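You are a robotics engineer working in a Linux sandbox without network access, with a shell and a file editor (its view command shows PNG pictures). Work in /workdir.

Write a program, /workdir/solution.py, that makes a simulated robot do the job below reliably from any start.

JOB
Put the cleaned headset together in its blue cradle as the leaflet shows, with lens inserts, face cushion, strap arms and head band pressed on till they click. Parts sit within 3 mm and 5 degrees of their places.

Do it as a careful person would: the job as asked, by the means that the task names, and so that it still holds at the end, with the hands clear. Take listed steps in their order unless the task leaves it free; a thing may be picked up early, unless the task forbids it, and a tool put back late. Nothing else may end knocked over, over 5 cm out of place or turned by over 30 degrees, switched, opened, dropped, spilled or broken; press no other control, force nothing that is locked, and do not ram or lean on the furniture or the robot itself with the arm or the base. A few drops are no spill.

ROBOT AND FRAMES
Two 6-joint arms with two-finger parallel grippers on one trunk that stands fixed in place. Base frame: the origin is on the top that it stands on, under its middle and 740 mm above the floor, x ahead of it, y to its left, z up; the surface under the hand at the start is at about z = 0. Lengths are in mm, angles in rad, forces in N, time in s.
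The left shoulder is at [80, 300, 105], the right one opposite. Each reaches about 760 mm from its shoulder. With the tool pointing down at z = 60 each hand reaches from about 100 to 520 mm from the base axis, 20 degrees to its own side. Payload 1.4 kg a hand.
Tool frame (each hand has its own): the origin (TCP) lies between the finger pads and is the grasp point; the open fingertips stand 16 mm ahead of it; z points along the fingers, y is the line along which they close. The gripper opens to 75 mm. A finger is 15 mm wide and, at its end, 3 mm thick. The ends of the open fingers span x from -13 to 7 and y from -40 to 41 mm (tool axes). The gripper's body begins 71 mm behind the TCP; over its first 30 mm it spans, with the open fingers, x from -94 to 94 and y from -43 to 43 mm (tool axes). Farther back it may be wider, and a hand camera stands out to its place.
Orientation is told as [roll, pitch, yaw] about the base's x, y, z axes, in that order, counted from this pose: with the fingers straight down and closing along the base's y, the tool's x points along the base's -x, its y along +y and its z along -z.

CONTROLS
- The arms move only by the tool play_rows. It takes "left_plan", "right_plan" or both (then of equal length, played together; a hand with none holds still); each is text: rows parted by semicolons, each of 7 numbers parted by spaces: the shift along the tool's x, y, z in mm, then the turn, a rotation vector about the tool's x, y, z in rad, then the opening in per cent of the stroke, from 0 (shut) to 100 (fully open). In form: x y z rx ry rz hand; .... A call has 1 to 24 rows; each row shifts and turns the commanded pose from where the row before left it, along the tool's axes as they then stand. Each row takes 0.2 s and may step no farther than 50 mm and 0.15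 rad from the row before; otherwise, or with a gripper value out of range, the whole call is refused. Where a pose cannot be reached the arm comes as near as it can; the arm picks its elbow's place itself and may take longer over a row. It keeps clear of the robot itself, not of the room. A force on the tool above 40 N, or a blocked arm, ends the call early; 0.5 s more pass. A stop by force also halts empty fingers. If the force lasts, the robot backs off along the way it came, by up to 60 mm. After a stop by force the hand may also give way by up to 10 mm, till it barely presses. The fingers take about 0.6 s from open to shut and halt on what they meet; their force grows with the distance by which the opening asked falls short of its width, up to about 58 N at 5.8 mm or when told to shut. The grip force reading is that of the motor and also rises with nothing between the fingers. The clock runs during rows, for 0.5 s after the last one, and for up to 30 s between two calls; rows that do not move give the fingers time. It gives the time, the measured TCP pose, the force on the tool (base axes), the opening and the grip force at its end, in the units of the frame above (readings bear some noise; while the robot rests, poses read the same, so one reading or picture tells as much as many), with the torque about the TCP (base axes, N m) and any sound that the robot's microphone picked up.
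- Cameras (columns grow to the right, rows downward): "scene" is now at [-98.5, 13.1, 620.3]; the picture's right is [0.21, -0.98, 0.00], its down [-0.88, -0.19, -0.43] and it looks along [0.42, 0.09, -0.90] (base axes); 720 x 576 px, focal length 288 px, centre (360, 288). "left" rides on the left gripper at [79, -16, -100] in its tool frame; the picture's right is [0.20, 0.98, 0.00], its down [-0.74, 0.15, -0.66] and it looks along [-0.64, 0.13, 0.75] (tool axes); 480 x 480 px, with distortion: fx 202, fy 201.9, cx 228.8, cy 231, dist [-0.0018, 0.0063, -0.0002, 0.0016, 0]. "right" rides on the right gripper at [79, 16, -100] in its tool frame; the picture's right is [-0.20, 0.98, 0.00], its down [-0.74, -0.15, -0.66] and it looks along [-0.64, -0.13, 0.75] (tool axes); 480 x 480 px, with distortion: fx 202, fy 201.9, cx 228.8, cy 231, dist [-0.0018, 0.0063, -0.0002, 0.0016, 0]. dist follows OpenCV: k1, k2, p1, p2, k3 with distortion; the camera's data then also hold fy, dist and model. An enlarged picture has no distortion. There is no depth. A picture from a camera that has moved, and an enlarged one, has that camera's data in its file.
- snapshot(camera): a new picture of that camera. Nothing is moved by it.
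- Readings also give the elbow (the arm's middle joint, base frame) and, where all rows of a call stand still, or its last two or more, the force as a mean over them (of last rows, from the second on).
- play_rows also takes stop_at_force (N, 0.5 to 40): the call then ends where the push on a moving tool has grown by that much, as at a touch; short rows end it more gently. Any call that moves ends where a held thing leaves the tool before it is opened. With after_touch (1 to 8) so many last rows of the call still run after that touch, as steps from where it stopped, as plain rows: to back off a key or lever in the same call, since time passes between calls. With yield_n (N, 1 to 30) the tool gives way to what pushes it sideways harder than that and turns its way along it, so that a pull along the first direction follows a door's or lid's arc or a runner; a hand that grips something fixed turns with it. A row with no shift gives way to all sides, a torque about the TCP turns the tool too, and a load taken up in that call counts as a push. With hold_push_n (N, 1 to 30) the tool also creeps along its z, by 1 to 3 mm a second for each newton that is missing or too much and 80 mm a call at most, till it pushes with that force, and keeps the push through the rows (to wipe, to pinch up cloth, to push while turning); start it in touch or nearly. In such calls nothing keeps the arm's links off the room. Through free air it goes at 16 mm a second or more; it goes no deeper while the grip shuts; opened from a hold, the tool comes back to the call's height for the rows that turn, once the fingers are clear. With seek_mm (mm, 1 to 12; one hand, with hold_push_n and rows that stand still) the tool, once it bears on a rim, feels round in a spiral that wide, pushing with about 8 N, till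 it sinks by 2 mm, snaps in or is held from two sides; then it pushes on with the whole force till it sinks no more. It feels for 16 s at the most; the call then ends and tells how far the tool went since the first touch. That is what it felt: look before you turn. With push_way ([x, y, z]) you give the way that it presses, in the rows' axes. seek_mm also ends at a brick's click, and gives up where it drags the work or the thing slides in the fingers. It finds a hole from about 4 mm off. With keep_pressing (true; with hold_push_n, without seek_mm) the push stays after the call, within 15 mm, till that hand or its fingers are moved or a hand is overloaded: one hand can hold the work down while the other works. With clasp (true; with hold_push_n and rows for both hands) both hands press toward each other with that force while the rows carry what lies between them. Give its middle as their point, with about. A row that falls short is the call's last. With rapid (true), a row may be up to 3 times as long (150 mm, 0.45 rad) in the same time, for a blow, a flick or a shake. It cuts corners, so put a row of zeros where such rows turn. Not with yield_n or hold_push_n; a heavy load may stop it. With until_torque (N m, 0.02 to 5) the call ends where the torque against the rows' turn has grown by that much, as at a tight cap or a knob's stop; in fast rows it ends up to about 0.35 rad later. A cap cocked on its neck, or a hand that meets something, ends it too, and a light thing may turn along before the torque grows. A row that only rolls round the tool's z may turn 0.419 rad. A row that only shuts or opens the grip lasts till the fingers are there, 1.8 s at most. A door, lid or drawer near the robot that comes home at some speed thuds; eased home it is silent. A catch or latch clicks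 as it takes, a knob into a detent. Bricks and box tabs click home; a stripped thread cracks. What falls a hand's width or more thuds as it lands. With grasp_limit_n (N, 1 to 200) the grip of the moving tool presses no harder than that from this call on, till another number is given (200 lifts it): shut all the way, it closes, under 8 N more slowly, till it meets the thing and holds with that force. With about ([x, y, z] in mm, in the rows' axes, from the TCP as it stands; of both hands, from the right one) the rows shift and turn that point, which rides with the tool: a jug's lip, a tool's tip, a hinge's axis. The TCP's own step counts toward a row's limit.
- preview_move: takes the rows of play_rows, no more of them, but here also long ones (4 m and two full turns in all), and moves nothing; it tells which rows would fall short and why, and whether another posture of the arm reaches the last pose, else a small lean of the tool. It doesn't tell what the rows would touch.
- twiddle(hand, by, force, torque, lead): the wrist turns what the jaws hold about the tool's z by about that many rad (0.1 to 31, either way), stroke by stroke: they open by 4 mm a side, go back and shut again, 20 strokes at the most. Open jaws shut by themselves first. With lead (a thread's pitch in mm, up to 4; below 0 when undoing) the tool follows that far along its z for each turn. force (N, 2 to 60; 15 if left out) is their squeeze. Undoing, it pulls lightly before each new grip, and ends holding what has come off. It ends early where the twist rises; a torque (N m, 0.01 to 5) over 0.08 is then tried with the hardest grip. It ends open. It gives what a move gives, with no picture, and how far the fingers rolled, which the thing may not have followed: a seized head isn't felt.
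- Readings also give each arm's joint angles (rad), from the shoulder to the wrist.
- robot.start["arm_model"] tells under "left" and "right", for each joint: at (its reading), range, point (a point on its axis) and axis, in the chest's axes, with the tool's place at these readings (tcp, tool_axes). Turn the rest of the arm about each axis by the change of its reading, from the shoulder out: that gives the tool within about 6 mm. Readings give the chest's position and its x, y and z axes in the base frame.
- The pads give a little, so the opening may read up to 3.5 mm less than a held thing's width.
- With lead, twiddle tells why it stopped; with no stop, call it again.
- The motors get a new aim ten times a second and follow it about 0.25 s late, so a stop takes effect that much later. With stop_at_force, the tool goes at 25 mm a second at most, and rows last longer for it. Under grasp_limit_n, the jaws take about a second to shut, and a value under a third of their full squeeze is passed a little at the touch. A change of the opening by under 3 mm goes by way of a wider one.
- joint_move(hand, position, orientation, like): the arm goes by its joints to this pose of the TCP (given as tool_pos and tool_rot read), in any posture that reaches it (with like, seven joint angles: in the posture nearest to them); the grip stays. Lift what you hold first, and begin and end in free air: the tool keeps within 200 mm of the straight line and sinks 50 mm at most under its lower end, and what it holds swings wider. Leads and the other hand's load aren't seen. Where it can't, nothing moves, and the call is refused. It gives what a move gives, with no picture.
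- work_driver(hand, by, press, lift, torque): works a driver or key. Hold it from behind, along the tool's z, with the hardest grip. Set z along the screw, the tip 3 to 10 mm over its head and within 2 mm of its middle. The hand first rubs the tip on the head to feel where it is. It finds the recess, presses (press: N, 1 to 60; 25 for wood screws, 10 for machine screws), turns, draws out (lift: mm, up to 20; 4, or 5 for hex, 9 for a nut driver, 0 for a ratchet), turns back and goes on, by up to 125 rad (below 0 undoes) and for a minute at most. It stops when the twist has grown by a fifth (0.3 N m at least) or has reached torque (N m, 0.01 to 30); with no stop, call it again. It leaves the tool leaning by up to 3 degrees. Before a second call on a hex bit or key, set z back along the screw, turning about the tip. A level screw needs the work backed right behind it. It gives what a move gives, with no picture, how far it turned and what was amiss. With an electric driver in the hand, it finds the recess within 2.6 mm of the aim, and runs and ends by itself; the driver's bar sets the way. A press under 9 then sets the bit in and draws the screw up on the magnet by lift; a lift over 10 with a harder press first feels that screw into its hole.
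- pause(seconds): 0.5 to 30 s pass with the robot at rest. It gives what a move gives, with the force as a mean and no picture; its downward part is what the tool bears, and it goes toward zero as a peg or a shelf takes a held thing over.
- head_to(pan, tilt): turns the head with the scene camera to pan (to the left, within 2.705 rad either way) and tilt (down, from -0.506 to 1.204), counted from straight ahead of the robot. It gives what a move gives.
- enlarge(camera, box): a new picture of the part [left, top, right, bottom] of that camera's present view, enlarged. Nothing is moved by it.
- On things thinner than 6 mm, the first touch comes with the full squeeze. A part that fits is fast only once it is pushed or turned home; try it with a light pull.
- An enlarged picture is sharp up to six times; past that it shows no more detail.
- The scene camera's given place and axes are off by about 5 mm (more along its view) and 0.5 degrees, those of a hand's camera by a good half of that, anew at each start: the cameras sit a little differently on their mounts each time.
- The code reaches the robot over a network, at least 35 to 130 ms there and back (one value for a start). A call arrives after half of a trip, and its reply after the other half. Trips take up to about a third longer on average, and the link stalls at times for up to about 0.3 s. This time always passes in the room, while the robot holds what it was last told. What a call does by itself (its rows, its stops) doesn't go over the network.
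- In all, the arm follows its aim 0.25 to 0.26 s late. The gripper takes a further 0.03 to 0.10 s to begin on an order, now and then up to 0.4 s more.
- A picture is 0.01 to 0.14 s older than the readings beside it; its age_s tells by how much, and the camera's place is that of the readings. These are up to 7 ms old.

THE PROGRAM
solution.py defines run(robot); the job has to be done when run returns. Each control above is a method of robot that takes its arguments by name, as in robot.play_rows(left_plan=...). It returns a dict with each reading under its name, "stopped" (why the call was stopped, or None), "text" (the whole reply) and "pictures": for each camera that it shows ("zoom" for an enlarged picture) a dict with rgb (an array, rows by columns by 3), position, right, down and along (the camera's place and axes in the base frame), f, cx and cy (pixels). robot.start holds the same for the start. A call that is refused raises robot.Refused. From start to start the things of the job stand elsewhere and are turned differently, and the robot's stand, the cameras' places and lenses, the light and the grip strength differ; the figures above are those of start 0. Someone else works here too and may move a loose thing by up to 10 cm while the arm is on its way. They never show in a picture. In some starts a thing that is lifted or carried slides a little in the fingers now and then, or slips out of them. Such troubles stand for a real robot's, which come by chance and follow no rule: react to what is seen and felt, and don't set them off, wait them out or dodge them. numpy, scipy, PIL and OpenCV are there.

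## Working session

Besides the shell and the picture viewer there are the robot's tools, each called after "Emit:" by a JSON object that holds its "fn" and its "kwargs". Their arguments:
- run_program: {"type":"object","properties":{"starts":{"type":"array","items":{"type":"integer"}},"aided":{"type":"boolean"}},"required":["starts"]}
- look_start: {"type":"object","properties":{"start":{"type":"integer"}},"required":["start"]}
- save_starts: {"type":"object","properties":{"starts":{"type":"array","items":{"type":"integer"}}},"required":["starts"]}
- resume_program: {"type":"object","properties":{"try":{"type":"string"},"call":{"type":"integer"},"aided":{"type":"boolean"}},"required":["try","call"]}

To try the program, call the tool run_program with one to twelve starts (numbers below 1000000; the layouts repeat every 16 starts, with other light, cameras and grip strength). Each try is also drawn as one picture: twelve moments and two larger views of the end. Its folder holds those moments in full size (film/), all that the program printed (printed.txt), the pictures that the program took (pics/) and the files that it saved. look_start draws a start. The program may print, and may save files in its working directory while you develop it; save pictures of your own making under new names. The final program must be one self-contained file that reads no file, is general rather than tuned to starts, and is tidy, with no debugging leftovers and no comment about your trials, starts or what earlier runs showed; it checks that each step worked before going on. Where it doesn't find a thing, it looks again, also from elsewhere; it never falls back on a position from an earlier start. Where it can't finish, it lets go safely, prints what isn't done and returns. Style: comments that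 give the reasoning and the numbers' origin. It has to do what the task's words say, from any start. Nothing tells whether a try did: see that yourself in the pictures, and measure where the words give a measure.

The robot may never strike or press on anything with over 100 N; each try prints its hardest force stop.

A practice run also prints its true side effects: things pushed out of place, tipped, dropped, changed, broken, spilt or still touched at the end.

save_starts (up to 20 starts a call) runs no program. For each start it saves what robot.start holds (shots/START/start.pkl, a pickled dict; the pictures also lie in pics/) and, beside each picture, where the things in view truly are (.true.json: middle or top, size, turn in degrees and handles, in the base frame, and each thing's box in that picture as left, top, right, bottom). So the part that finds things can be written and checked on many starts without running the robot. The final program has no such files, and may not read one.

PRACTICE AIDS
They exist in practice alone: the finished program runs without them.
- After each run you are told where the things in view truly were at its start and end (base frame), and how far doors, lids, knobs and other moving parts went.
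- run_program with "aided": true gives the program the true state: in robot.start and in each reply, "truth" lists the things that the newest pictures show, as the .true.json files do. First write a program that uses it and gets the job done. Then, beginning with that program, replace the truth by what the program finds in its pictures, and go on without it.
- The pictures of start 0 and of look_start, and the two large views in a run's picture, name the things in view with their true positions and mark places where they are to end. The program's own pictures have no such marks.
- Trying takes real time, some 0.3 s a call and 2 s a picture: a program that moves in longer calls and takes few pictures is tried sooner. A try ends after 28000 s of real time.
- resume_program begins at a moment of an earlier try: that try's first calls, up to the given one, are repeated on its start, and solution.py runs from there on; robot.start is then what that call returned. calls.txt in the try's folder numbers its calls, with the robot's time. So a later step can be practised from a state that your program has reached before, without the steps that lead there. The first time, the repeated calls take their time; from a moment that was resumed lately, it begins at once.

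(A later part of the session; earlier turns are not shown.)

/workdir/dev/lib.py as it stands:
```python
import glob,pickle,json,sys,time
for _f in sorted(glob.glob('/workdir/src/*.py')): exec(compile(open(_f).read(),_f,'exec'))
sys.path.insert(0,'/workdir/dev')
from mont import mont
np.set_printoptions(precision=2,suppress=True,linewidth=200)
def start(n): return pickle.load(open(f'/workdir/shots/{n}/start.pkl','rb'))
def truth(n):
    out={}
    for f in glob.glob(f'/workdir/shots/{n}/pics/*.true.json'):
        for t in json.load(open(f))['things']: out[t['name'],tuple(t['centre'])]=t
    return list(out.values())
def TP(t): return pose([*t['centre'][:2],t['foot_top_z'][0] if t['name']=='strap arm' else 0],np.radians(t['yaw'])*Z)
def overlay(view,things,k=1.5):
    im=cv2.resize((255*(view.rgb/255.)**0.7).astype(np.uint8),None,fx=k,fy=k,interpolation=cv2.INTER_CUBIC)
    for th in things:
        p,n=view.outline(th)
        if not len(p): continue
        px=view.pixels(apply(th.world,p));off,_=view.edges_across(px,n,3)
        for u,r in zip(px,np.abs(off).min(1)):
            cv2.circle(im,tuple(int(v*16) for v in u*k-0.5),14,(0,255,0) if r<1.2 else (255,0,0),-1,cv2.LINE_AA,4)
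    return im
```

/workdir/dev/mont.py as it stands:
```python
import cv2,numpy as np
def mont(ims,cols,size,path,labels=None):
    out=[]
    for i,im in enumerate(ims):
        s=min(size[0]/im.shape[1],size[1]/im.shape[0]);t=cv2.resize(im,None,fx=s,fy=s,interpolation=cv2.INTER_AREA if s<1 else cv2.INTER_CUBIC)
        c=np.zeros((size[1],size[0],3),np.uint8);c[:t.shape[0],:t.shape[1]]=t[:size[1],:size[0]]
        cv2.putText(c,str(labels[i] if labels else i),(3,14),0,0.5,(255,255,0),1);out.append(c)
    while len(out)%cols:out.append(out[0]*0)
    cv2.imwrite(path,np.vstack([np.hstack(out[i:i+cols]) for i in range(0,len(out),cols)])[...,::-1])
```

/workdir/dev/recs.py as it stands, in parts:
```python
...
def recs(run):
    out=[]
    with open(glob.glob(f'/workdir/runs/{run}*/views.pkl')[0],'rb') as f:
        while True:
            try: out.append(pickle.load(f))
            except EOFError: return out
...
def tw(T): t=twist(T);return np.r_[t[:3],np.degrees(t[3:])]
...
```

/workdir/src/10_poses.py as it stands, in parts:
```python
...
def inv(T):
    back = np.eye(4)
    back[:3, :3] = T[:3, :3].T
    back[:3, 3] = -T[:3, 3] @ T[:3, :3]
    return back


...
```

```bash
cd /workdir && grep -B12 -A3 "did not" runs/016_start30/log.txt | grep -v confirm | cut -c1-170; echo ==== 28; grep -v confirm runs/016_start28/log.txt | grep -B5 -A3 "no clear way" | cut -c1-170 | head -30; echo ==== 29; grep -A200 -m1 "== strap" runs/016_start29/log.txt | cut -c1-150 | awk 'NR<22 || /==|look_round/' 
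```

```text
  sight [38]  1 ins83 | [ 0.3  0.  -0.2  0.   0.1 -0. ] 
 held 44.1 off plan [-0.7 -0.9 -0.2  0.3 -0.3 -0.5]
  feel [39]  3 ins82 | [0. 0. 0. 0. 0. 0.] [ 0.5  1.2 -0.8 -0.1 -0.3  0.1]
  sight [40]  2 cra97 vis96 fra0 ins0 ins89 | [-2.2  0.2  1.2 -0.1 -0.3 -0.2] [ 0.  0.  0. -0.  0.  0.]
  sight [41]  4 cra97 vis90 fra0 ins0 ins80 | [-0.6 -0.3 -0.5  0.2  0.  -0.1] [-0.  0. -0. -0. -0.  0.]
  sight [42, 43]  5 cra97/98 vis89/88 ins0/96 ins80/89 | [ 0.5 -0.1  0.7 -0.2 -0.1 -0. ] [ 0.1 -0.1 -0.1 -0.1  0.   0. ]
   miss 0.3 10.2 F [-0.2, 0.2, -2.0]
   lowered to [ 0.  -0.1  0.8] clicks 0
  sight [44, 45]  4 cra97/98 vis88/88 ins0/98 ins78/86 | [-0.1  0.2 -0.3 -0.1  0.2 -0.1] [ 0.  -0.1 -0.2 -0.   0.   0. ]
   miss 0.2 1.4 F [4.5, -3.6, 2.8]
 fit_on  off [ 0.1  0.2  1.4  0.2  0.2 -0.1] F [4.5, -3.6, 2.8] clicks 0 t 131.4
 press FAIL off [ 0.4  0.1 -1.1 -0.1  0.1 -0.1] F [0.4, 1.4, 2.4] clicks 0 t 142.1
the lens insert did not go home
  feel [46]  3 ins84 | [0. 0. 0. 0. 0. 0.] [-0.1  0.1  0.2  0.1  0.2  0.3]
  sight [47]  3 cra94 vis95 fra0 ins0 ins95 | [ 0.5  0.4 -0.4 -0.1  0.3  0.1] [-0.1  0.1  0.3 -0.1  0.1  0. ]
  sight [48]  3 cra96 vis89 fra0 ins100 ins99 | [-0.5 -0.4 -0.4  0.1  0.1 -0.1] [-0.2  0.1  0.5 -0.2  0.5  0.1]
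--
  sight [102]  3 cra0 vis0 cus95 fra98 ins100 ins69 arm83 | [-1.6  1.8 -1.8  0.2 -0.3  0.1] [-0. -0. -0. -0.  0.  0.]
  sight [103]  2 cra94 vis90 cus91 fra82 ins98 ins100 arm90 | [ 1.  -0.6 -3.5 -0.5 -0.2  0.1] [-0. -0. -0. -0. -0.  0.]
   trim left [-0.1 -1.6 -1.2] leeway 0.34
  sight [104, 105]  4 cra100/97 vis87/84 ins98/88 ins97/88 fra81/95 cus89/94 arm92/93 | [ 1.1 -0.3 -0.7 -0.2 -0.2 -0.1] [-0.5 -0.2  0.5 -0.2 -1.  -0.1]
   miss 2.7 31.4 F [-1.1, -7.2, -5.2]
   trim left [ 0.6 -0.  -0.9] leeway 0.35
  sight [106, 107]  3 cra97/97 vis90/86 ins98/88 ins98/88 fra81/94 cus88/95 arm89/94 | [ 0.2 -0.2  0.2  0.  -0.   0. ] [-0.   0.   0.  -0.   0.  -0.1]
   miss 0.8 31.8 F [-0.7, 3.5, 0.8]
   lowered to [-1.4  1.5 27.6] clicks 0
  sight [108, 109]  3 cra100/98 vis85/84 ins97/88 ins98/89 fra81/96 cus90/93 arm92/95 | [-1.4  0.2 -1.3 -0.2 -0.2 -0.1] [ 0.  -0.   0.1 -0.   0.1 -0. ]
   miss 3.1 29.5 F [0.2, 1.1, 6.5]
 fit_on FAIL off [-3.  -0.6 29.5  0.4  0.7  0.5] F [0.2, 1.1, 6.5] clicks 0 t 418.0
the strap arm did not slip on
  feel [110]  2 arm91 | [0. 0. 0. 0. 0. 0.] [-0.2  0.   0.4 -0.1  0.1 -0.3]
  sight [111]  2 cra0 vis0 cus93 fra100 ins95 ins90 arm92 | [-0.1  0.2  1.5  0.4 -0.3 -0. ] [ 0.  0.  0. -0.  0.  0.]
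  sight [112]  2 cra0 vis0 cus95 fra100 ins93 ins66 arm90 | [ 1.2  1.6 -1.8  0.2 -0.   0. ] [-0. -0. -0. -0.  0.  0.]
==== 28
  sight [45]  1 ins96 | [-0.1  0.2  0.3 -0.   0.   0. ] 
  sight [46]  1 ins93 | [-0.3 -0.1  0.2 -0.1  0.1  0. ] 
 held 44.0 off plan [ 0.3  0.1  0.4 -0.1 -0.4  0.6]
  feel [47]  3 ins87 | [0. 0. 0. 0. 0. 0.] [-0.1 -0.5  0.   0.2 -0.2 -0.2]
 fit_on FAIL off [ 153.3  150.7  -30.2   -1.     1.2 -130.3] F [-0.2, -1.2, -4.2] clicks 0 t 150.2
right arm: no clear way
  feel [48]  3 ins87 | [0. 0. 0. 0. 0. 0.] [-0.  -0.   0.  -0.  -0.  -0.1]
 fit_on FAIL off [ 155.   150.   -27.9   -0.8    0.8 -130.1] F [-0.2, -0.6, -3.1] clicks 0 t 164.1
right arm: no clear way
  feel [49]  3 ins87 | [0. 0. 0. 0. 0. 0.] [-0.   0.   0.   0.  -0.  -0.1]
 fit_on FAIL off [ 156.2  149.6  -26.3   -0.6    0.5 -130. ] F [1.0, 0.6, -3.5] clicks 0 t 178.4
right arm: no clear way
  feel [50]  3 ins87 | [0. 0. 0. 0. 0. 0.] [-0.   0.   0.  -0.  -0.  -0.1]
 fit_on FAIL off [ 157.   149.2  -24.9   -0.5    0.1 -129.8] F [-0.1, 0.0, -2.2] clicks 0 t 192.8
right arm: no clear way
  feel [51]  3 ins87 | [0. 0. 0. 0. 0. 0.] [ 0. -0. -0. -0.  0.  0.]
   lowered to [ 0.3 -1.2  0.1] clicks 0
== lens insert [142.1  53.4 -25.9] left w 46 lean 15 seat [310.5 -79.8  53.1 -89.6] t 235.5 real 374
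==== 29
== strap arm [278.6 -90.1  33.9] left w 6 lean 28 seat [264.3  53.5  23.1 -90.1] t 470.6 real 560
  sight [128] FAIL 2 ban97 arm37 blo18 arm4 | [0. 0. 0. 0. 0. 0.] 
the strap arm is not seen where it should be
  confirm [129] head head band [88] [413.5 -79.6   0.   -2.7] from guess 0
  confirm [130] head strap arm [24] [ 249.4 -109.7    8.    33.9] from guess 0
 look_round head for ['strap arm', 'strap arm']
  confirm [131] head strap arm [37, 19, 27, 22, 22, 38] [ -8.   36.    8.  -72.7] from guess 0
  confirm [132] head strap arm [98, 98, 28, 35, 26, 44] [ 249.5 -109.8    8.    79.1] from guess 16
  confirm [133] head strap arm [35, 17, 25, 19, 24, 35] [ -8.   36.    8.  -72.7] from guess 0
  confirm [134] head strap arm [7, 15, 2, 4, 8, 0] [-4.  -4.   8.  71.8] from guess 0
  confirm [135] head strap arm [24, 13, 14, 15, 15, 17] [388.  388.    8.  119.7] from guess 0
  confirm [136] head strap arm [25, 0, 5, 9, 5, 23] [48.   0.   8.  23.9] from guess 0
  confirm [137] head slotted block [34, 87] [254.8 -82.2   0.   79.2] from guess 56
 look_round left for ['strap arm']
  confirm [138] left strap arm [9, 8, 0, 0, 0, 5] [544.  464.    8.  119.7] from guess 0
  confirm [139] left strap arm [16, 8, 0, 4, 9, 14] [504.  452.    8.  119.7] from guess 0
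  confirm [140] left strap arm [9, 0, 9, 8, 11, 8] [384.  408.    8.  143.7] from guess 0
  confirm [141] left strap arm [9, 6, 0, 1, 7, 6] [584.  476.    8.  119.7] from guess 0
 look_round right for ['strap arm']
  confirm [142] right strap arm [26, 25, 23, 26, 28, 28] [ 300.  -476.     8.    47.9] from guess 0
  confirm [143] right strap arm [0, 32, 30, 29, 30, 34] [ 360.  -544.     8.    47.9] from guess 0
 look_round head for ['strap arm']
 look_round left for ['strap arm']
== strap arm [ 300.1 -125.4  -17.1] left w 6 lean 36 seat [264.7 236.5  22.8 -90.1] t 530.1 real 616
 look_round head for ['strap arm', 'strap arm']
 look_round left for ['strap arm', 'strap arm']
 look_round right for ['strap arm', 'strap arm']
 look_round head for ['strap arm', 'strap arm']
 look_round left for ['strap arm', 'strap arm']
== strap arm [ 284.3 -191.    51.3] left w 6 lean 36 seat [264.7 236.5  22.8 -90.1] t 602.5 real 697
 look_round head for ['strap arm']
== strap arm [ 249.5 -109.8  146.6] left w 6 lean 44 seat [264.7 236.5  22.8 -90.1] t 626.5 real 720
 look_round head for ['strap arm']
 look_round left for ['strap arm']
 look_round right for ['strap arm']
 look_round head for ['strap arm']
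 look_round left for ['strap arm']
== strap arm [ 314.8 -152.8 -124.4] left w 6 lean 44 seat [264.7 236.5  22.8 -90.1] t 688.6 real 773
 look_round head for ['strap arm']
== strap arm [ 249.5 -109.8  112.8] right w 22 lean 52 seat [264.7 236.5  22.8 -90.1] t 710.6 real 795
```

```bash
cd /workdir && grep "strap\|slotted" runs/016_start29/log.txt | cut -c1-130 | head -20; grep "strap\|slotted" runs/016_start28/log.txt | cut -c1-130 | sed -n '1,4p;15,30p'; sed -n '/did not go home/,/== spacer/p' runs/016_start30/log.txt | grep -v confirm | cut -c1-150 | tail -12; cat > /tmp/a.py <<'E'
exec(open('/workdir/dev/recs.py').read())
R={r['n']:r for r in recs('016_start25')}
for n in (157,158,159,160):
    r=R[n];a=r['arms']['left'];print(n,a['motors'],a['cmd']-a['motors'],a['width'],tw(r['local']['left']),tw(inv(r['local']['p6'])@r['local']['left']))
E
python3 /tmp/a.py; python3 - <<'E'
import sys;sys.path.insert(0,'/workdir/dev')
from mont import mont
import cv2,glob
f=sorted(glob.glob('/workdir/runs/016_start29/o*.jpg'))
ids=[5,6,7,8,9,10,11,12]
mont([cv2.imread(f'/workdir/runs/016_start29/o{i:03d}.jpg')[...,::-1] for i in ids],4,(400,400),'/workdir/pics/v.png',ids)
E
```

```text
 look_round head for ['cradle', 'head band', 'strap arm', 'strap arm', 'face cushion', 'spacer frame', 'lens insert', 'lens insert
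  confirm [6] head strap arm [93, 93, 31, 32, 30, 28] [ 249.4 -109.8    8.    79. ] from guess 3
  confirm [7] head strap arm [37, 16, 25, 17, 22, 35] [ -8.   36.    8.  -72.7] from guess 0
  confirm [8] head strap arm [36, 4, 1, 7, 0, 12] [ -4.   -4.    8.  -96.6] from guess 0
  confirm [9] head strap arm [59, 47, 25, 33, 31, 45] [248.  -52.    8.   71.8] from guess 0
  confirm [10] head strap arm [26, 0, 4, 9, 4, 30] [48.   0.   8.  23.9] from guess 0
  confirm [15] head slotted block [34, 87] [254.7 -82.2   0.   79.2] from guess 56
 look_round head for ['strap arm']
  confirm [16] head strap arm [35, 17, 27, 18, 24, 35] [ -8.   36.    8.  -72.7] from guess 0
  confirm [17] head strap arm [15, 11, 1, 4, 8, 0] [-4.  -4.   8.  71.8] from guess 0
  confirm [18] head strap arm [25, 0, 2, 6, 4, 28] [48.   0.   8.  23.9] from guess 0
  confirm [19] head strap arm [0, 1, 5, 5, 1, 1] [ 192.  -436.     8.    47.9] from guess 0
 look_round head for ['strap arm']
  confirm [20] head strap arm [28, 16, 19, 18, 15, 26] [ -4.   40.    8.  -72.7] from guess 0
  confirm [21] head strap arm [4, 16, 0, 4, 8, 1] [-16.   -4.    8.   71.8] from guess 0
  confirm [22] head strap arm [20, 14, 0, 8, 6, 26] [48.   4.   8.  23.9] from guess 0
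  confirm [23] head strap arm [0, 0, 2, 1, 3, 2] [ 172.  -396.     8.    47.9] from guess 0
 look_round head for ['strap arm']
  confirm [24] head strap arm [36, 16, 20, 20, 21, 38] [-12.   36.    8.  -72.7] from guess 0
  confirm [25] head strap arm [38, 0, 9, 10, 3, 0] [ 0.  -4.   8.  95.8] from guess 0
 look_round head for ['cradle', 'head band', 'strap arm', 'strap arm', 'face cushion', 'spacer frame', 'lens insert', 'lens insert
  confirm [6] head strap arm [35, 80, 36, 31, 39, 52] [ 391.  -228.     8.   -89.8] from guess 6
  confirm [7] head strap arm [36, 50, 25, 19, 21, 30] [ 400.  -292.     8.  -120.5] from guess 0
  confirm [8] head strap arm [1, 1, 0, 0, 0, 0] [-28.    4.    8.  -48.7] from guess 0
  confirm [21] head strap arm [32, 20, 13, 21, 21, 34] [  0.  -44.    8.  -72.7] from guess 0
  confirm [22] head strap arm [38, 14, 14, 12, 16, 33] [-8.  44.   8.  95.8] from guess 0
  confirm [23] head strap arm [13, 13, 10, 9, 17, 18] [ 532.  -228.     8.    95.8] from guess 0
 look_round head for ['strap arm']
  confirm [24] head strap arm [47, 50, 18, 13, 8, 30] [ 408.  -296.     8.    71.8] from guess 0
  confirm [25] head strap arm [0, 28, 0, 5, 8, 1] [ -28.     8.     8.  -120.5] from guess 0
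  confirm [26] head strap arm [16, 16, 10, 11, 14, 18] [ 448.  -320.     8.    71.8] from guess 0
  confirm [27] head strap arm [5, 2, 2, 5, 0, 3] [ 344.  -556.     8.    47.9] from guess 0
 look_round head for ['strap arm']
  confirm [28] head strap arm [0, 27, 0, 5, 8, 1] [ -28.     8.     8.  -120.5] from guess 0
  confirm [29] head strap arm [35, 20, 16, 14, 21, 39] [  0.  -44.    8.  -72.7] from guess 0
  confirm [30] head strap arm [13, 17, 14, 10, 15, 15] [ 500.  -220.     8.   -96.6] from guess 0
  confirm [31] head strap arm [19, 21, 8, 1, 0, 9] [ 616.  -252.     8.    71.8] from guess 0
 look_round head for ['strap arm']
  confirm [32] head strap arm [43, 49, 16, 12, 12, 37] [ 408.  -296.     8.    71.8] from guess 0
  confirm [33] head strap arm [0, 0, 0, 0, 0, 0] [-28.    4.    8.  -48.7] from guess 0
   trim left [-0.7 -0.2 -0.7] leeway 0.26
  sight [49, 50]  4 cra97/98 vis88/88 ins0/96 ins100/72 | [ 0.5 -0.1  0.4 -0.  -0.   0. ] [ 0.1 -0.  -0.  -0.   0.   0. ]
   miss 1.0 10.0 F [-0.7, 1.0, 1.2]
  sight [51, 52]  4 cra98/98 vis88/88 ins0/96 ins100/70 | [-0.1  0.1  0.6 -0.1 -0.1 -0.1] [ 0.1 -0.  -0.  -0.   0.   0. ]
   miss 0.3 9.7 F [4.7, -4.3, 0.1]
   lowered to [ 0.   0.7 -0.5] clicks 0
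  sight [53, 54]  3 cra97/98 vis90/88 ins0/98 ins100/81 | [-0.3 -0.1 -0.  -0.1 -0.1  0.1] [-0.1 -0.  -0.1 -0.   0.   0. ]
   miss 1.0 -0.3 F [5.4, -3.4, 1.7]
 fit_on  off [ 1.   0.2 -0.3 -0.2  0.  -0.1] F [5.4, -3.4, 1.7] clicks 0 t 166.2
  >> 168.2 heard snap
 press  off [ 1.2 -0.1 -1.5 -0.2 -0.2  0.1] F [6.0, -3.9, 4.7] clicks 1 t 168.2
== spacer frame [ 225.4  348.8 -126.2] left w 7.7 lean 0 STOP [250. 330.   0. -90.] t 180.8 real 232
157 [1.4  0.37 1.09 1.16 1.99 0.91] [-0.    0.06 -0.03 -0.03  0.03  0.02] 75.1 [ 174.14 -129.59  213.25   28.37  142.58  -22.48] [  -9.58  -37.06  213.63 -105.01  101.02   24.46]
158 [1.38 0.47 1.07 1.17 1.97 0.9 ] [-0.01  0.07 -0.04  0.01 -0.   -0.01] 75.1 [ 181.4  -140.77  173.4    30.08  145.73  -17.06] [  -1.61  -26.04  173.82 -107.81  105.35   25.11]
159 [1.37 0.58 1.05 1.17 1.97 0.89] [-0.02  0.07 -0.03  0.02 -0.   -0.01] 75.1 [ 185.76 -146.29  129.34   32.16  147.65  -10.36] [   1.45  -19.85  129.76 -110.31  109.76   27.66]
160 [1.35 0.61 1.1  1.11 1.96 0.87] [-0.02  0.07 -0.01 -0.02 -0.   -0.01] 75.1 [ 195.07 -147.51  105.29   32.7   148.45   -8.91] [  -1.43  -10.34  105.73 -111.07  110.94   27.76]
```

View /workdir/pics/v.png

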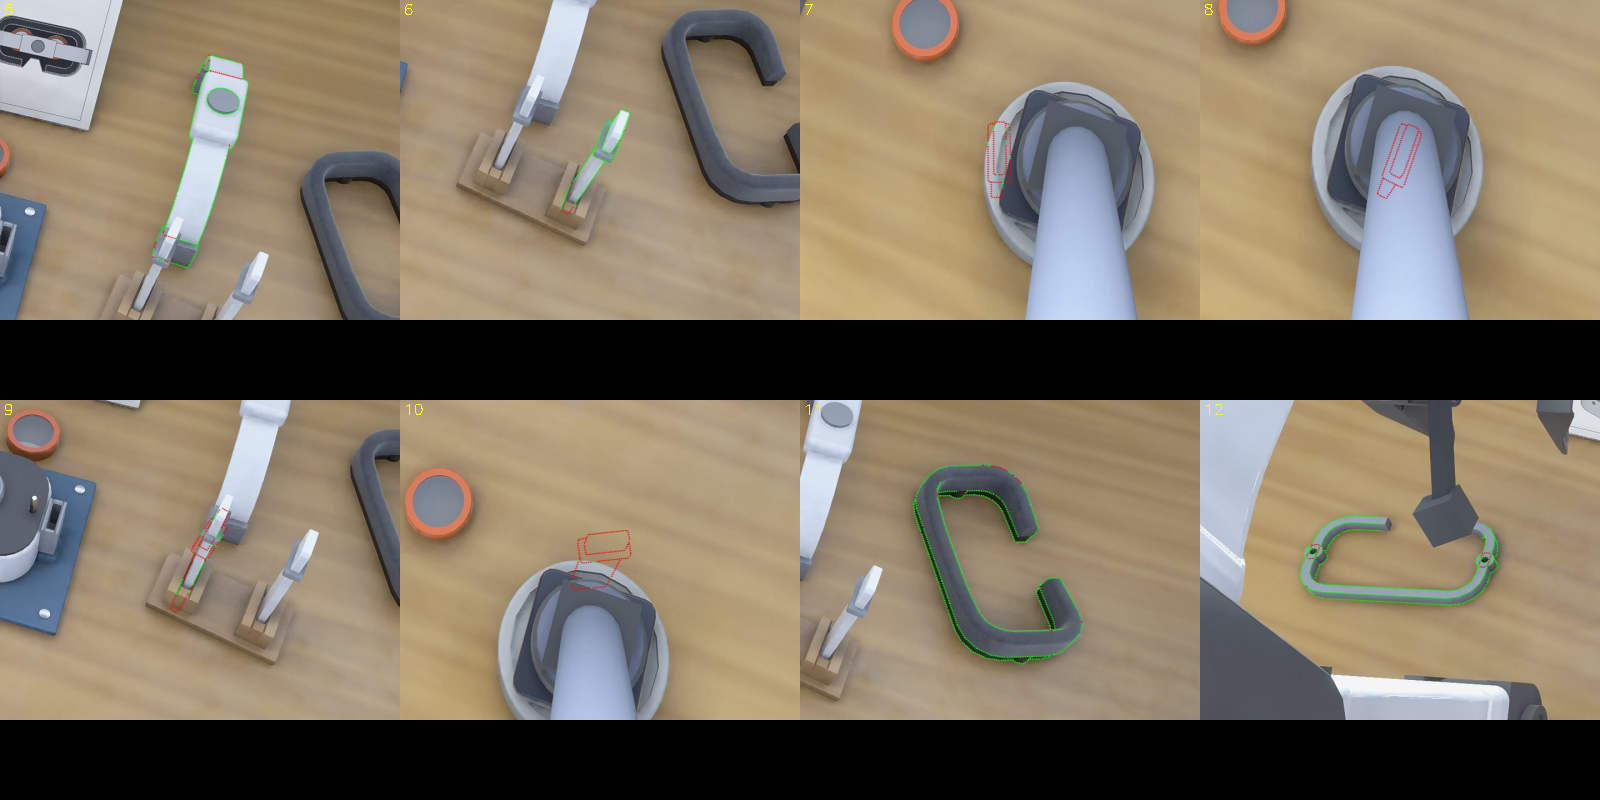

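```bash
cd /workdir && wc -l src/*.py dev/*.py && ls
```

```text
    73 src/10_poses.py
    88 src/20_kin.py
   237 src/30_shapes.py
   230 src/40_fit.py
   165 src/50_arm.py
    80 src/60_parts.py
    64 src/70_find.py
   201 src/75_scene.py
   190 src/77_plan.py
   265 src/80_job.py
    65 dev/base.py
    34 dev/calib.py
    52 dev/collect1.py
    26 dev/collect2.py
    23 dev/colstat.py
    21 dev/det_test.py
     4 dev/ed.py
    27 dev/exp1.py
    24 dev/exp2.py
    30 dev/exp3.py
    42 dev/exp4.py
   130 dev/hooks.py
    39 dev/kin.py
    21 dev/lib.py
     8 dev/m.py
    62 dev/models.py
     9 dev/mont.py
    18 dev/off_find.py
     1 dev/order.py
    14 dev/plan2.py
    37 dev/plan_test.py
    53 dev/recs.py
    15 dev/rect.py
    29 dev/refit.py
    12 dev/slides.py
   130 dev/vis.py
  2519 total
__pycache__
build.sh
dev
pics
runs
shots
solution.py
src
start0
```

```bash
cd /workdir && cat src/00* src/10_poses.py src/20_kin.py src/30_shapes.py 2>/dev/null
```

```text
import collections
import contextlib
import itertools

import cv2
import numpy as np
from scipy.linalg import block_diag
from scipy.spatial import cKDTree
from scipy.spatial.transform import Rotation

# ---------------------------------------------------------------------------
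# Poses: 4 x 4 matrices, lengths in mm, angles in rad
# ---------------------------------------------------------------------------

X, Y, Z = np.eye(3)
DOWN = np.diag([-1.0, 1, -1, 1])  # the tool at orientation [0, 0, 0]


def pose(place=(0, 0, 0), turn=(0, 0, 0)):
    """A pose from a place and a rotation vector."""
    T = np.eye(4)
    T[:3, :3] = cv2.Rodrigues(np.asarray(turn, float))[0]
    T[:3, 3] = place
    return T


def twist(T):
    """The place and the rotation vector of a pose, as six numbers."""
    return np.r_[T[:3, 3], Rotation.from_matrix(T[:3, :3]).as_rotvec()]


def inv(T):
    back = np.eye(4)
    back[:3, :3] = T[:3, :3].T
    back[:3, 3] = -T[:3, 3] @ T[:3, :3]
    return back


def apply(T, points):
    return np.asarray(points, float) @ T[:3, :3].T + T[:3, 3]


def raised(T, height):
    return pose(height * Z) @ T


def heading(T):
    return np.arctan2(T[1, 0], T[0, 0])


def norm(v):
    return np.linalg.norm(v, axis=-1)


class Frame:
    """A pose that rides on another one (on the base frame if there is none)."""

    def __init__(self, local, parent=None):
        self.local, self.parent = local, parent

    @property
    def world(self):
        return self.parent.world @ self.local if self.parent else self.local

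    def lineage(self):
        return [self] + (self.parent.lineage() if self.parent else [])

    def ride(self, parent):
        """Change the parent without moving."""
        self.local = inv(parent.world) @ self.world if parent else self.world
        self.parent = parent


# ---------------------------------------------------------------------------
# Kinematics and bulk of an arm. Link lengths and joint ranges are those of
# robot.start["arm_model"], without its third joint, which cannot move.
# ---------------------------------------------------------------------------

SIDES = {"left": 1, "right": -1}
LOWEST = np.array([-2.583, -1.536, 0.5, -1.536, 0.035, -2.059])  # the elbow stays 0.5 rad bent
HIGHEST = np.array([3.019, 2.059, 3.054, 1.536, 3.107, 2.059])
UPPER_ARM, FOREARM, WRIST, HAND = 264.0, (-60.0, 0, 245.0), 74.2, (44.0, 0, 166.1)
PAD = np.array([0, 0, 8.5])  # middle of the round fingertip: 16 mm less half the finger's width


def arm_base(side):
    return np.array([60.0, 300 * SIDES[side], 105])


def joint_frames(side, q):
    """The frame after each joint, the joint axes in those frames, and the tool's pose."""
    s = SIDES[side]
    axes = (-s * Z, Y, Y, Y, -s * X, -s * Z)
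    offsets = (arm_base(side), 20 * X, UPPER_ARM * Z, FOREARM, WRIST * Z, 0 * Z)
    T, frames = np.eye(4), []
    for axis, offset, angle in zip(axes, offsets, q - [0, 0, 0, 0, np.pi / 2, 0]):
        T = T @ pose(offset, axis * angle)
        frames.append(T)
    return frames, axes, T @ pose(HAND)


def forward(side, q):
    return joint_frames(side, q)[2]


def inverse(side, T):
    """Joint angles, elbow up. Beyond reach the elbow comes out straight, which is out of range."""
    s = SIDES[side]
    wrist = T[:3, 3] - T[:3, :3] @ HAND - arm_base(side)
    azimuth = np.arctan2(wrist[1], wrist[0])
    M = pose(turn=-azimuth * Z)[:3, :3] @ T[:3, :3]
    pitch = np.arctan2(M[0, 2], M[2, 2]) % (2 * np.pi)
    out = np.hypot(wrist[0], wrist[1]) - 20 - WRIST * np.sin(pitch)
    up = wrist[2] - WRIST * np.cos(pitch)
    forearm = norm(FOREARM)
    bend = np.arccos(np.clip((out ** 2 + up ** 2 - UPPER_ARM ** 2 - forearm ** 2) / (2 * UPPER_ARM * forearm), -1, 1))
    shoulder = np.arctan2(out, up) - np.arctan2(forearm * np.sin(bend), UPPER_ARM + forearm * np.cos(bend))
    elbow = bend - np.arctan2(FOREARM[0], FOREARM[2])
    return np.array([-s * azimuth, shoulder, elbow, pitch - shoulder - elbow,
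                     np.pi / 2 + s * np.arcsin(np.clip(M[1, 2], -1, 1)), -s * np.arctan2(M[1, 0], M[1, 1])])


def leeway(q):
    """How far the nearest joint is from the end of its range."""
    return min((q - LOWEST).min(), (HIGHEST - q).min())


def jacobian(side, q, point):
    """How a point that rides with the tool moves with each joint (3 x 6)."""
    frames, axes, _ = joint_frames(side, q)
    return np.array([np.cross(T[:3, :3] @ axis, point - T[:3, 3]) for T, axis in zip(frames, axes)]).T


# A finger is a wedge with a fin toward -x. Levels: z, least x, greatest x, thickness.
FINGER = ((14.5, -4, 4, 3), (9, -11, 7, 3.4), (2, -17, 7, 4.6), (-7, -24, 7, 7), (-18, -33, 7, 11),
          (-31, -44, 7, 16), (-45, -58, 9, 22), (-60, -92, 11, 26))


def hand_spheres(side, width):
    """The gripper as spheres (x, y, z, radius) in the tool frame."""
    spheres = [(x, way * (width + t) / 2, z, t / 2) for z, x0, x1, t in FINGER for way in (-1, 1)
               for x in np.linspace(x0 + t / 2, x1 - t / 2, 2 if z > 10 else 4)]
    spheres += [(x, y, -86, 22) for x in (-76, -44, -10) for y in (-26, 26)]
    lens_side = -16 * SIDES[side]
    spheres += [(-44, 0, -125, 36), (10, lens_side / 3, -125, 12), (35, lens_side / 2, -118, 12),
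                (58, lens_side, -114, 12), (85, lens_side, -108, 22)]
    return np.array(spheres, float)


# The links as spheres: joint frame, then x, y, z in it and the radius.
LINKS = ([(1, 0, 0, z, 48) for z in (70, 135, 200)] + [(2, 0, 0, 0, 55)]
         + [(2, -60, 0, z, 42) for z in (30, 85, 140, 195)] + [(3, 0, 0, 0, 48), (3, 0, 0, 40, 48), (4, 0, 0, 0, 48)])


def arm_spheres(side, q, hand):
    """The links and the given tool-frame spheres in the base frame."""
    frames, _, tool = joint_frames(side, q)
    links = np.array([np.r_[apply(frames[j], place), radius] for j, *place, radius in LINKS])
    return np.vstack([links, np.c_[apply(tool, hand[:, :3]), hand[:, 3]]])


# ---------------------------------------------------------------------------
# Shapes, as measured with the cameras. Each stands on z = 0 with its long
# side along x; the visor's nose notch and the rings' gaps face -y.
# ---------------------------------------------------------------------------

SHARP, SMOOTH, PLAIN = 2, 1, 0  # which edges of a solid show: creases too, its outline, none


def loft(rings, kind=SMOOTH):
    """A closed solid through rings of equally many points: vertices, triangles, kind."""
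    rings = np.asarray(rings, float)
    count, n, _ = rings.shape
    vertices = np.vstack([rings.reshape(-1, 3), rings[0].mean(0), rings[-1].mean(0)])
    i = np.arange(n)
    j = (i + 1) % n
    last = (count - 1) * n
    faces = [np.c_[j, i, np.full(n, count * n)], np.c_[i + last, j + last, np.full(n, count * n + 1)]]
    for a in range(0, last, n):
        faces += [np.c_[i + a, j + a, j + a + n], np.c_[i + a, j + a + n, i + a + n]]
    faces = np.vstack(faces)
    return vertices, faces if np.linalg.det(vertices[faces]).sum() > 0 else faces[:, ::-1], kind


def level(xy, z):
    return np.c_[xy, np.full(len(xy), float(z))]


def lathe(x, y, profile, n=28, kind=SMOOTH):
    """A round solid from (radius, z) pairs; the polygon is widened to the circle's mean radius."""
    a = np.arange(n) * 2 * np.pi / n
    circle = np.c_[np.cos(a), np.sin(a)] * (1 + (1 - np.cos(np.pi / n)) * 2 / 3)
    return loft([level(r * circle + [x, y], z) for r, z in profile], kind)


def disc(x, y, radius, z, n=28):
    """A round mark on a face: a glass, a hole, a screw head."""
    return lathe(x, y, [(radius, z + 0.05), (radius - 1, z + 0.1)], n)


def rounded(a, b, r, n):
    """The outline of a rectangle with half sides a, b and corners of radius r in n pieces."""
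    t = np.linspace(0, np.pi / 2, n + 1)
    return np.vstack([np.c_[sx * (a - r) + r * np.cos(t + u), sy * (b - r) + r * np.sin(t + u)]
                      for sx, sy, u in ((1, -1, -np.pi / 2), (1, 1, 0), (-1, 1, np.pi / 2), (-1, -1, np.pi))])


def box(x, y, a, b, z0, z1, fillet=0.0, kind=SMOOTH):
    if not fillet:
        return loft([level(np.array([[a, -b], [a, b], [-a, b], [-a, -b]]) + [x, y], z) for z in (z0, z1)], kind)
    near = 0.29 * fillet  # 1 - cos 45 degrees
    steps = [(fillet, z0), (near, z0 + near), (0, z0 + fillet), (0, z1 - fillet), (near, z1 - near), (fillet, z1)]
    return loft([level(rounded(a - d, b - d, max(fillet - d, 0.05), 2) + [x, y], z) for d, z in steps], kind)


def sweep(path, sections):
    """Rings from cross-sections (outward, z) along a level path."""
    d = np.diff(path, axis=0)
    d /= norm(d)[:, None]
    along = np.vstack([d[:1], d[1:] + d[:-1], d[-1:]])
    along /= norm(along)[:, None]
    return np.array([np.c_[p + np.outer(s[:, 0], [u[1], -u[0]]), s[:, 1]] for p, u, s in zip(path, along, sections)])


class Mesh:
    """Solids that can be drawn: which edges show from a camera, and what they hide."""

    def __init__(self, solids):
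        starts = np.cumsum([0] + [len(v) for v, _, _ in solids])
        self.vertices = np.vstack([v for v, _, _ in solids])
        self.faces = np.vstack([f + start for (_, f, _), start in zip(solids, starts)])
        corners = self.vertices[self.faces]
        cross = np.cross(corners[:, 1] - corners[:, 0], corners[:, 2] - corners[:, 0])
        self.areas = norm(cross) / 2
        self.normals = cross / (2 * self.areas[:, None] + 1e-12)
        # Each edge belongs to two faces, so sorting pairs them up.
        edges = np.sort(self.faces[:, [0, 1, 1, 2, 2, 0]].reshape(-1, 2), axis=1)
        order = np.lexsort(edges.T)
        pairs = (order // 3).reshape(-1, 2)
        kinds = np.concatenate([np.full(len(f), kind) for _, f, kind in solids])[pairs[:, 0]]
        flatness = (self.normals[pairs[:, 0]] * self.normals[pairs[:, 1]]).sum(1)
        keep = (flatness < 0.99999) & (kinds != PLAIN)
        self.edges, self.pairs = edges[order[::2]][keep], pairs[keep]
        self.creases = ((flatness < 0.5) & (kinds == SHARP))[keep]

    def surface(self, count):
        """Points strewn evenly over the faces."""
        rng = np.random.default_rng(0)
        total = np.cumsum(self.areas)
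        faces = self.faces[np.searchsorted(total, (np.arange(count) + 0.5) / count * total[-1])]
        return (self.vertices[faces] * rng.dirichlet(np.ones(3), count)[:, :, None]).sum(1)

    def facing(self, T):
        return ((inv(T)[:3, 3] - self.vertices[self.faces[:, 0]]) * self.normals).sum(1) > 0

    def nearness(self, T, rays):
        """1 / depth of the nearest face along each ray (x, y, 1), or 0. T is the pose in the camera."""
        corners = apply(T, self.vertices)[self.faces[self.facing(T)]]
        corners = corners[np.abs(np.linalg.det(corners)) > 1e-6]
        if not len(corners) or not len(rays):
            return np.zeros(len(rays))
        # A ray hits a triangle where it is a positive mix of the three corners.
        mix = np.linalg.inv(corners).astype(np.float32)
        rays = level(rays, 1).astype(np.float32)
        a, b, c = (rays @ mix[:, :, k].T for k in range(3))
        return np.where(np.minimum(np.minimum(a, b), c) >= 0, a + b + c, 0).max(1)

    def outline(self, T, spacing):
        """Points on the edges that face the camera, with their normals in the picture."""
        front = self.facing(T)[self.pairs]
        index = np.flatnonzero((front[:, 0] != front[:, 1]) | (front[:, 0] & self.creases))
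        ends = apply(T, self.vertices)[self.edges[index]]
        ahead = ends[:, :, 2].min(1) > 15
        index, ends = index[ahead], ends[ahead]
        span = np.diff(ends[:, :, :2] / ends[:, :, 2:], axis=1)[:, 0]
        length = np.minimum(norm(span), 3)
        total = np.cumsum(length)
        at = np.arange(spacing / 2, length.sum() - 1e-9, spacing)
        k = np.searchsorted(total, at)
        t = 1 - (total[k] - at) / length[k]
        t = t * ends[k, 0, 2] / (t * ends[k, 0, 2] + (1 - t) * ends[k, 1, 2])  # undo the perspective
        points = ends[k, 0] + t[:, None] * (ends[k, 1] - ends[k, 0])
        normals = span[k, ::-1] * [1, -1] / norm(span[k])[:, None]
        out = self.normals[self.pairs[index[k]]].sum(1) @ T[:3, :3].T
        inward = (normals * (out[:, :2] - out[:, 2:] * points[:, :2] / points[:, 2:])).sum(1) < 0
        normals[inward] *= -1
        return points, normals


PLATE, BARREL_TOP, PIN_TOP = 53.0, 61.0, 70.0  # heights on the visor, from the table
BARREL, PIN, SOCKET = (32.0, 4.0), 75.0, 91.5  # places on the visor, either side of its middle
SLOT, SLOT_FLOOR = 28.0, 8.0  # where the straps stand in their rack
BOTH = (-1, 1)


def cradle_shape():
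    solids = [box(0, 0, 115, 70, 0, 8, 1.5, SHARP)]
    for s, t in itertools.product(BOTH, BOTH):
        solids += [disc(s * 103, t * 58, 3.8, 9.2, 12), box(s * 40, t * 53.1, 12.7, 6.8, 6, 23.8, 1.5)]
    return Mesh(solids)


def visor_shape():
    def face(a, b, r, z):
        return level(np.vstack([rounded(a, b, r, 6), [[-18.6, -b], [-7.85, -24.3], [7.85, -24.3], [18.6, -b]]]), z)

    solids = [loft([face(84.9, 46, 29.5, z) for z in (8, 48.5)]),
              loft([face(82.8, 44.7, 29.2, z) for z in (49.5, PLATE)], SHARP)]
    for s in BOTH:
        x, y = s * BARREL[0], BARREL[1]
        solids += [lathe(x, y, [(18.9, PLATE), (18.9, 57), (17, BARREL_TOP)]), disc(x, y, 15.9, BARREL_TOP),
                   lathe(s * PIN, 0, [(2.9, PLATE), (2.9, PIN_TOP - 2), (1.9, PIN_TOP)], 10),
                   box(s * SOCKET, 0, 6.35, 14.3, 18, PLATE)]
    return Mesh(solids)


def lens_shape():
    return Mesh([lathe(0, 0, [(23, 0), (23, 12.2), (22, 13.2)], 36), disc(0, 0, 17.8, 13.2, 36)])


def open_ring(back=()):
    """The middle line of the spacer and the cushion, from one side of the gap round to the other."""
    corners = rounded(PIN, 37, 22, 4)
    return np.vstack([[[23, -37]], corners[:10], np.array([[x, 37] for x in back]).reshape(-1, 2),
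                      corners[10:], [[-23, -37]]])


def spacer_shape():
    path, wall, height = open_ring(), 3.83, 9.85
    solids = [loft(sweep(path, [np.array([[-wall, 0], [wall, 0], [wall, height], [-wall, height]])] * len(path)), SHARP)]
    for s in BOTH:
        solids += [lathe(s * PIN, 0, [(7.55, 0), (7.55, height + 0.02)], 16, SHARP), disc(s * PIN, 0, 3.3, height, 12)]
    return Mesh(solids)


def cushion_shape():
    def section(top):  # a hard base 8.1 mm high under a rounded pad of foam
        foam = top - 8.1
        half = np.array([[4.34, 0], [4.34, 8.1], [5.89, 8.4], [6.29, 8.1 + 0.27 * foam], [4.97, 8.1 + 0.92 * foam],
                         [2.64, 8.1 + 1.04 * foam]])
        return np.vstack([half, half[::-1] * [-1, 1]])

    tops = [21.4, 25.4, 27.4, 29.4, 30.4, 31.3, 31.8, 30.9, 30.1, 27.9, 25.8, 22.4, 21.3]
    ring = loft(sweep(open_ring((35, 15, -15, -35)), [section(top) for top in tops + tops[::-1]]))
    return Mesh([ring] + [lathe(s * PIN, 0, [(7.36, 0), (7.36, 9)], 16) for s in BOTH])


def strap_shape():
    def blade(*steps):
        return loft([level(rounded(a, b, 0.8, 2), z) for a, b, z in steps])

    return Mesh([blade((2.1, 9, 0), (3, 11.1, 3), (3, 11.1, 92.5)), box(0, 0, 5.9, 13.9, 91.5, 98.6, 1.2),
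                 blade((3, 11.1, 98.6), (3, 11.1, 117.5), (2.2, 9.3, 119.7))])


def band_shape():
    t = np.linspace(0, np.pi, 21)
    path = np.c_[91.7 * np.cos(t), 27.4 + 52.3 * np.sin(t)]
    arch = sweep(path, [np.array([[-1.8, -13.3], [1.8, -13.3], [1.8, 13.3], [-1.8, 13.3]])] * len(path))
    return Mesh([loft(arch[:, :, [0, 2, 1]]), box(0, 0, 30.9, 16.75, 70.85, 88.8, 3),
                 lathe(0, 0, [(11.95, 88.8), (11.95, 91.5)], 24)]
                + [box(s * SOCKET, 0, 6.5, 14.4, 0, 26.7) for s in BOTH])


def rack_shape():
    return Mesh([box(0, 0, 50, 25, 0, 8.2, kind=SHARP)] + [box(s * SLOT, 0, 11.6, 19.5, 8.2, 30.3, kind=SHARP) for s in BOTH])


def leaflet_shape():
    """A board that leans back from its front edge at y = 0."""
    return Mesh([loft([[[x, 0, 0], [x, 4, 0], [x, 141, 263], [x, 137, 265]] for x in (-210, 210)])])


def gripper_shape(width):
    """The gripper as its own camera sees it."""
    levels = ((16, -0.44, 1.16, 1.57, 1.94), (13, -8.05, 6.96, 2.12, 1.99), (-12.1, -27.2, 5.87, 7.57, 6.52),
              (-48, -56, 6.3, 22.2, 17.8))
    finger = np.array([[[x0, 0, z], [x1, 0, z], [x1, t1, z], [x0, t0, z]] for z, x0, x1, t1, t0 in levels])
    return Mesh([loft((finger + [0, width / 2, 0]) * [1, s, 1]) for s in BOTH]
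                + [box(-40, 0, 52, 80, -170, -47, kind=PLAIN)])


class Thing(Frame):
    """A shape at a pose.

    marks: (colour, points) pairs by which it is found. mixups: turns about z that its colours cannot tell apart.
    """

    def __init__(self, name, mesh, parent=None, marks=(), mixups=(0,)):
        super().__init__(np.eye(4), parent)
        self.name, self.mesh, self.marks, self.mixups = name, mesh, marks, mixups
        self.cloud = mesh.surface(int(min(mesh.areas.sum() / 5, 12000)))  # a point every 2 to 3 mm
        self.rests = [np.eye(4)]  # how it may rest on the table

    def corners(self):
        return apply(self.world, self.mesh.vertices)
```

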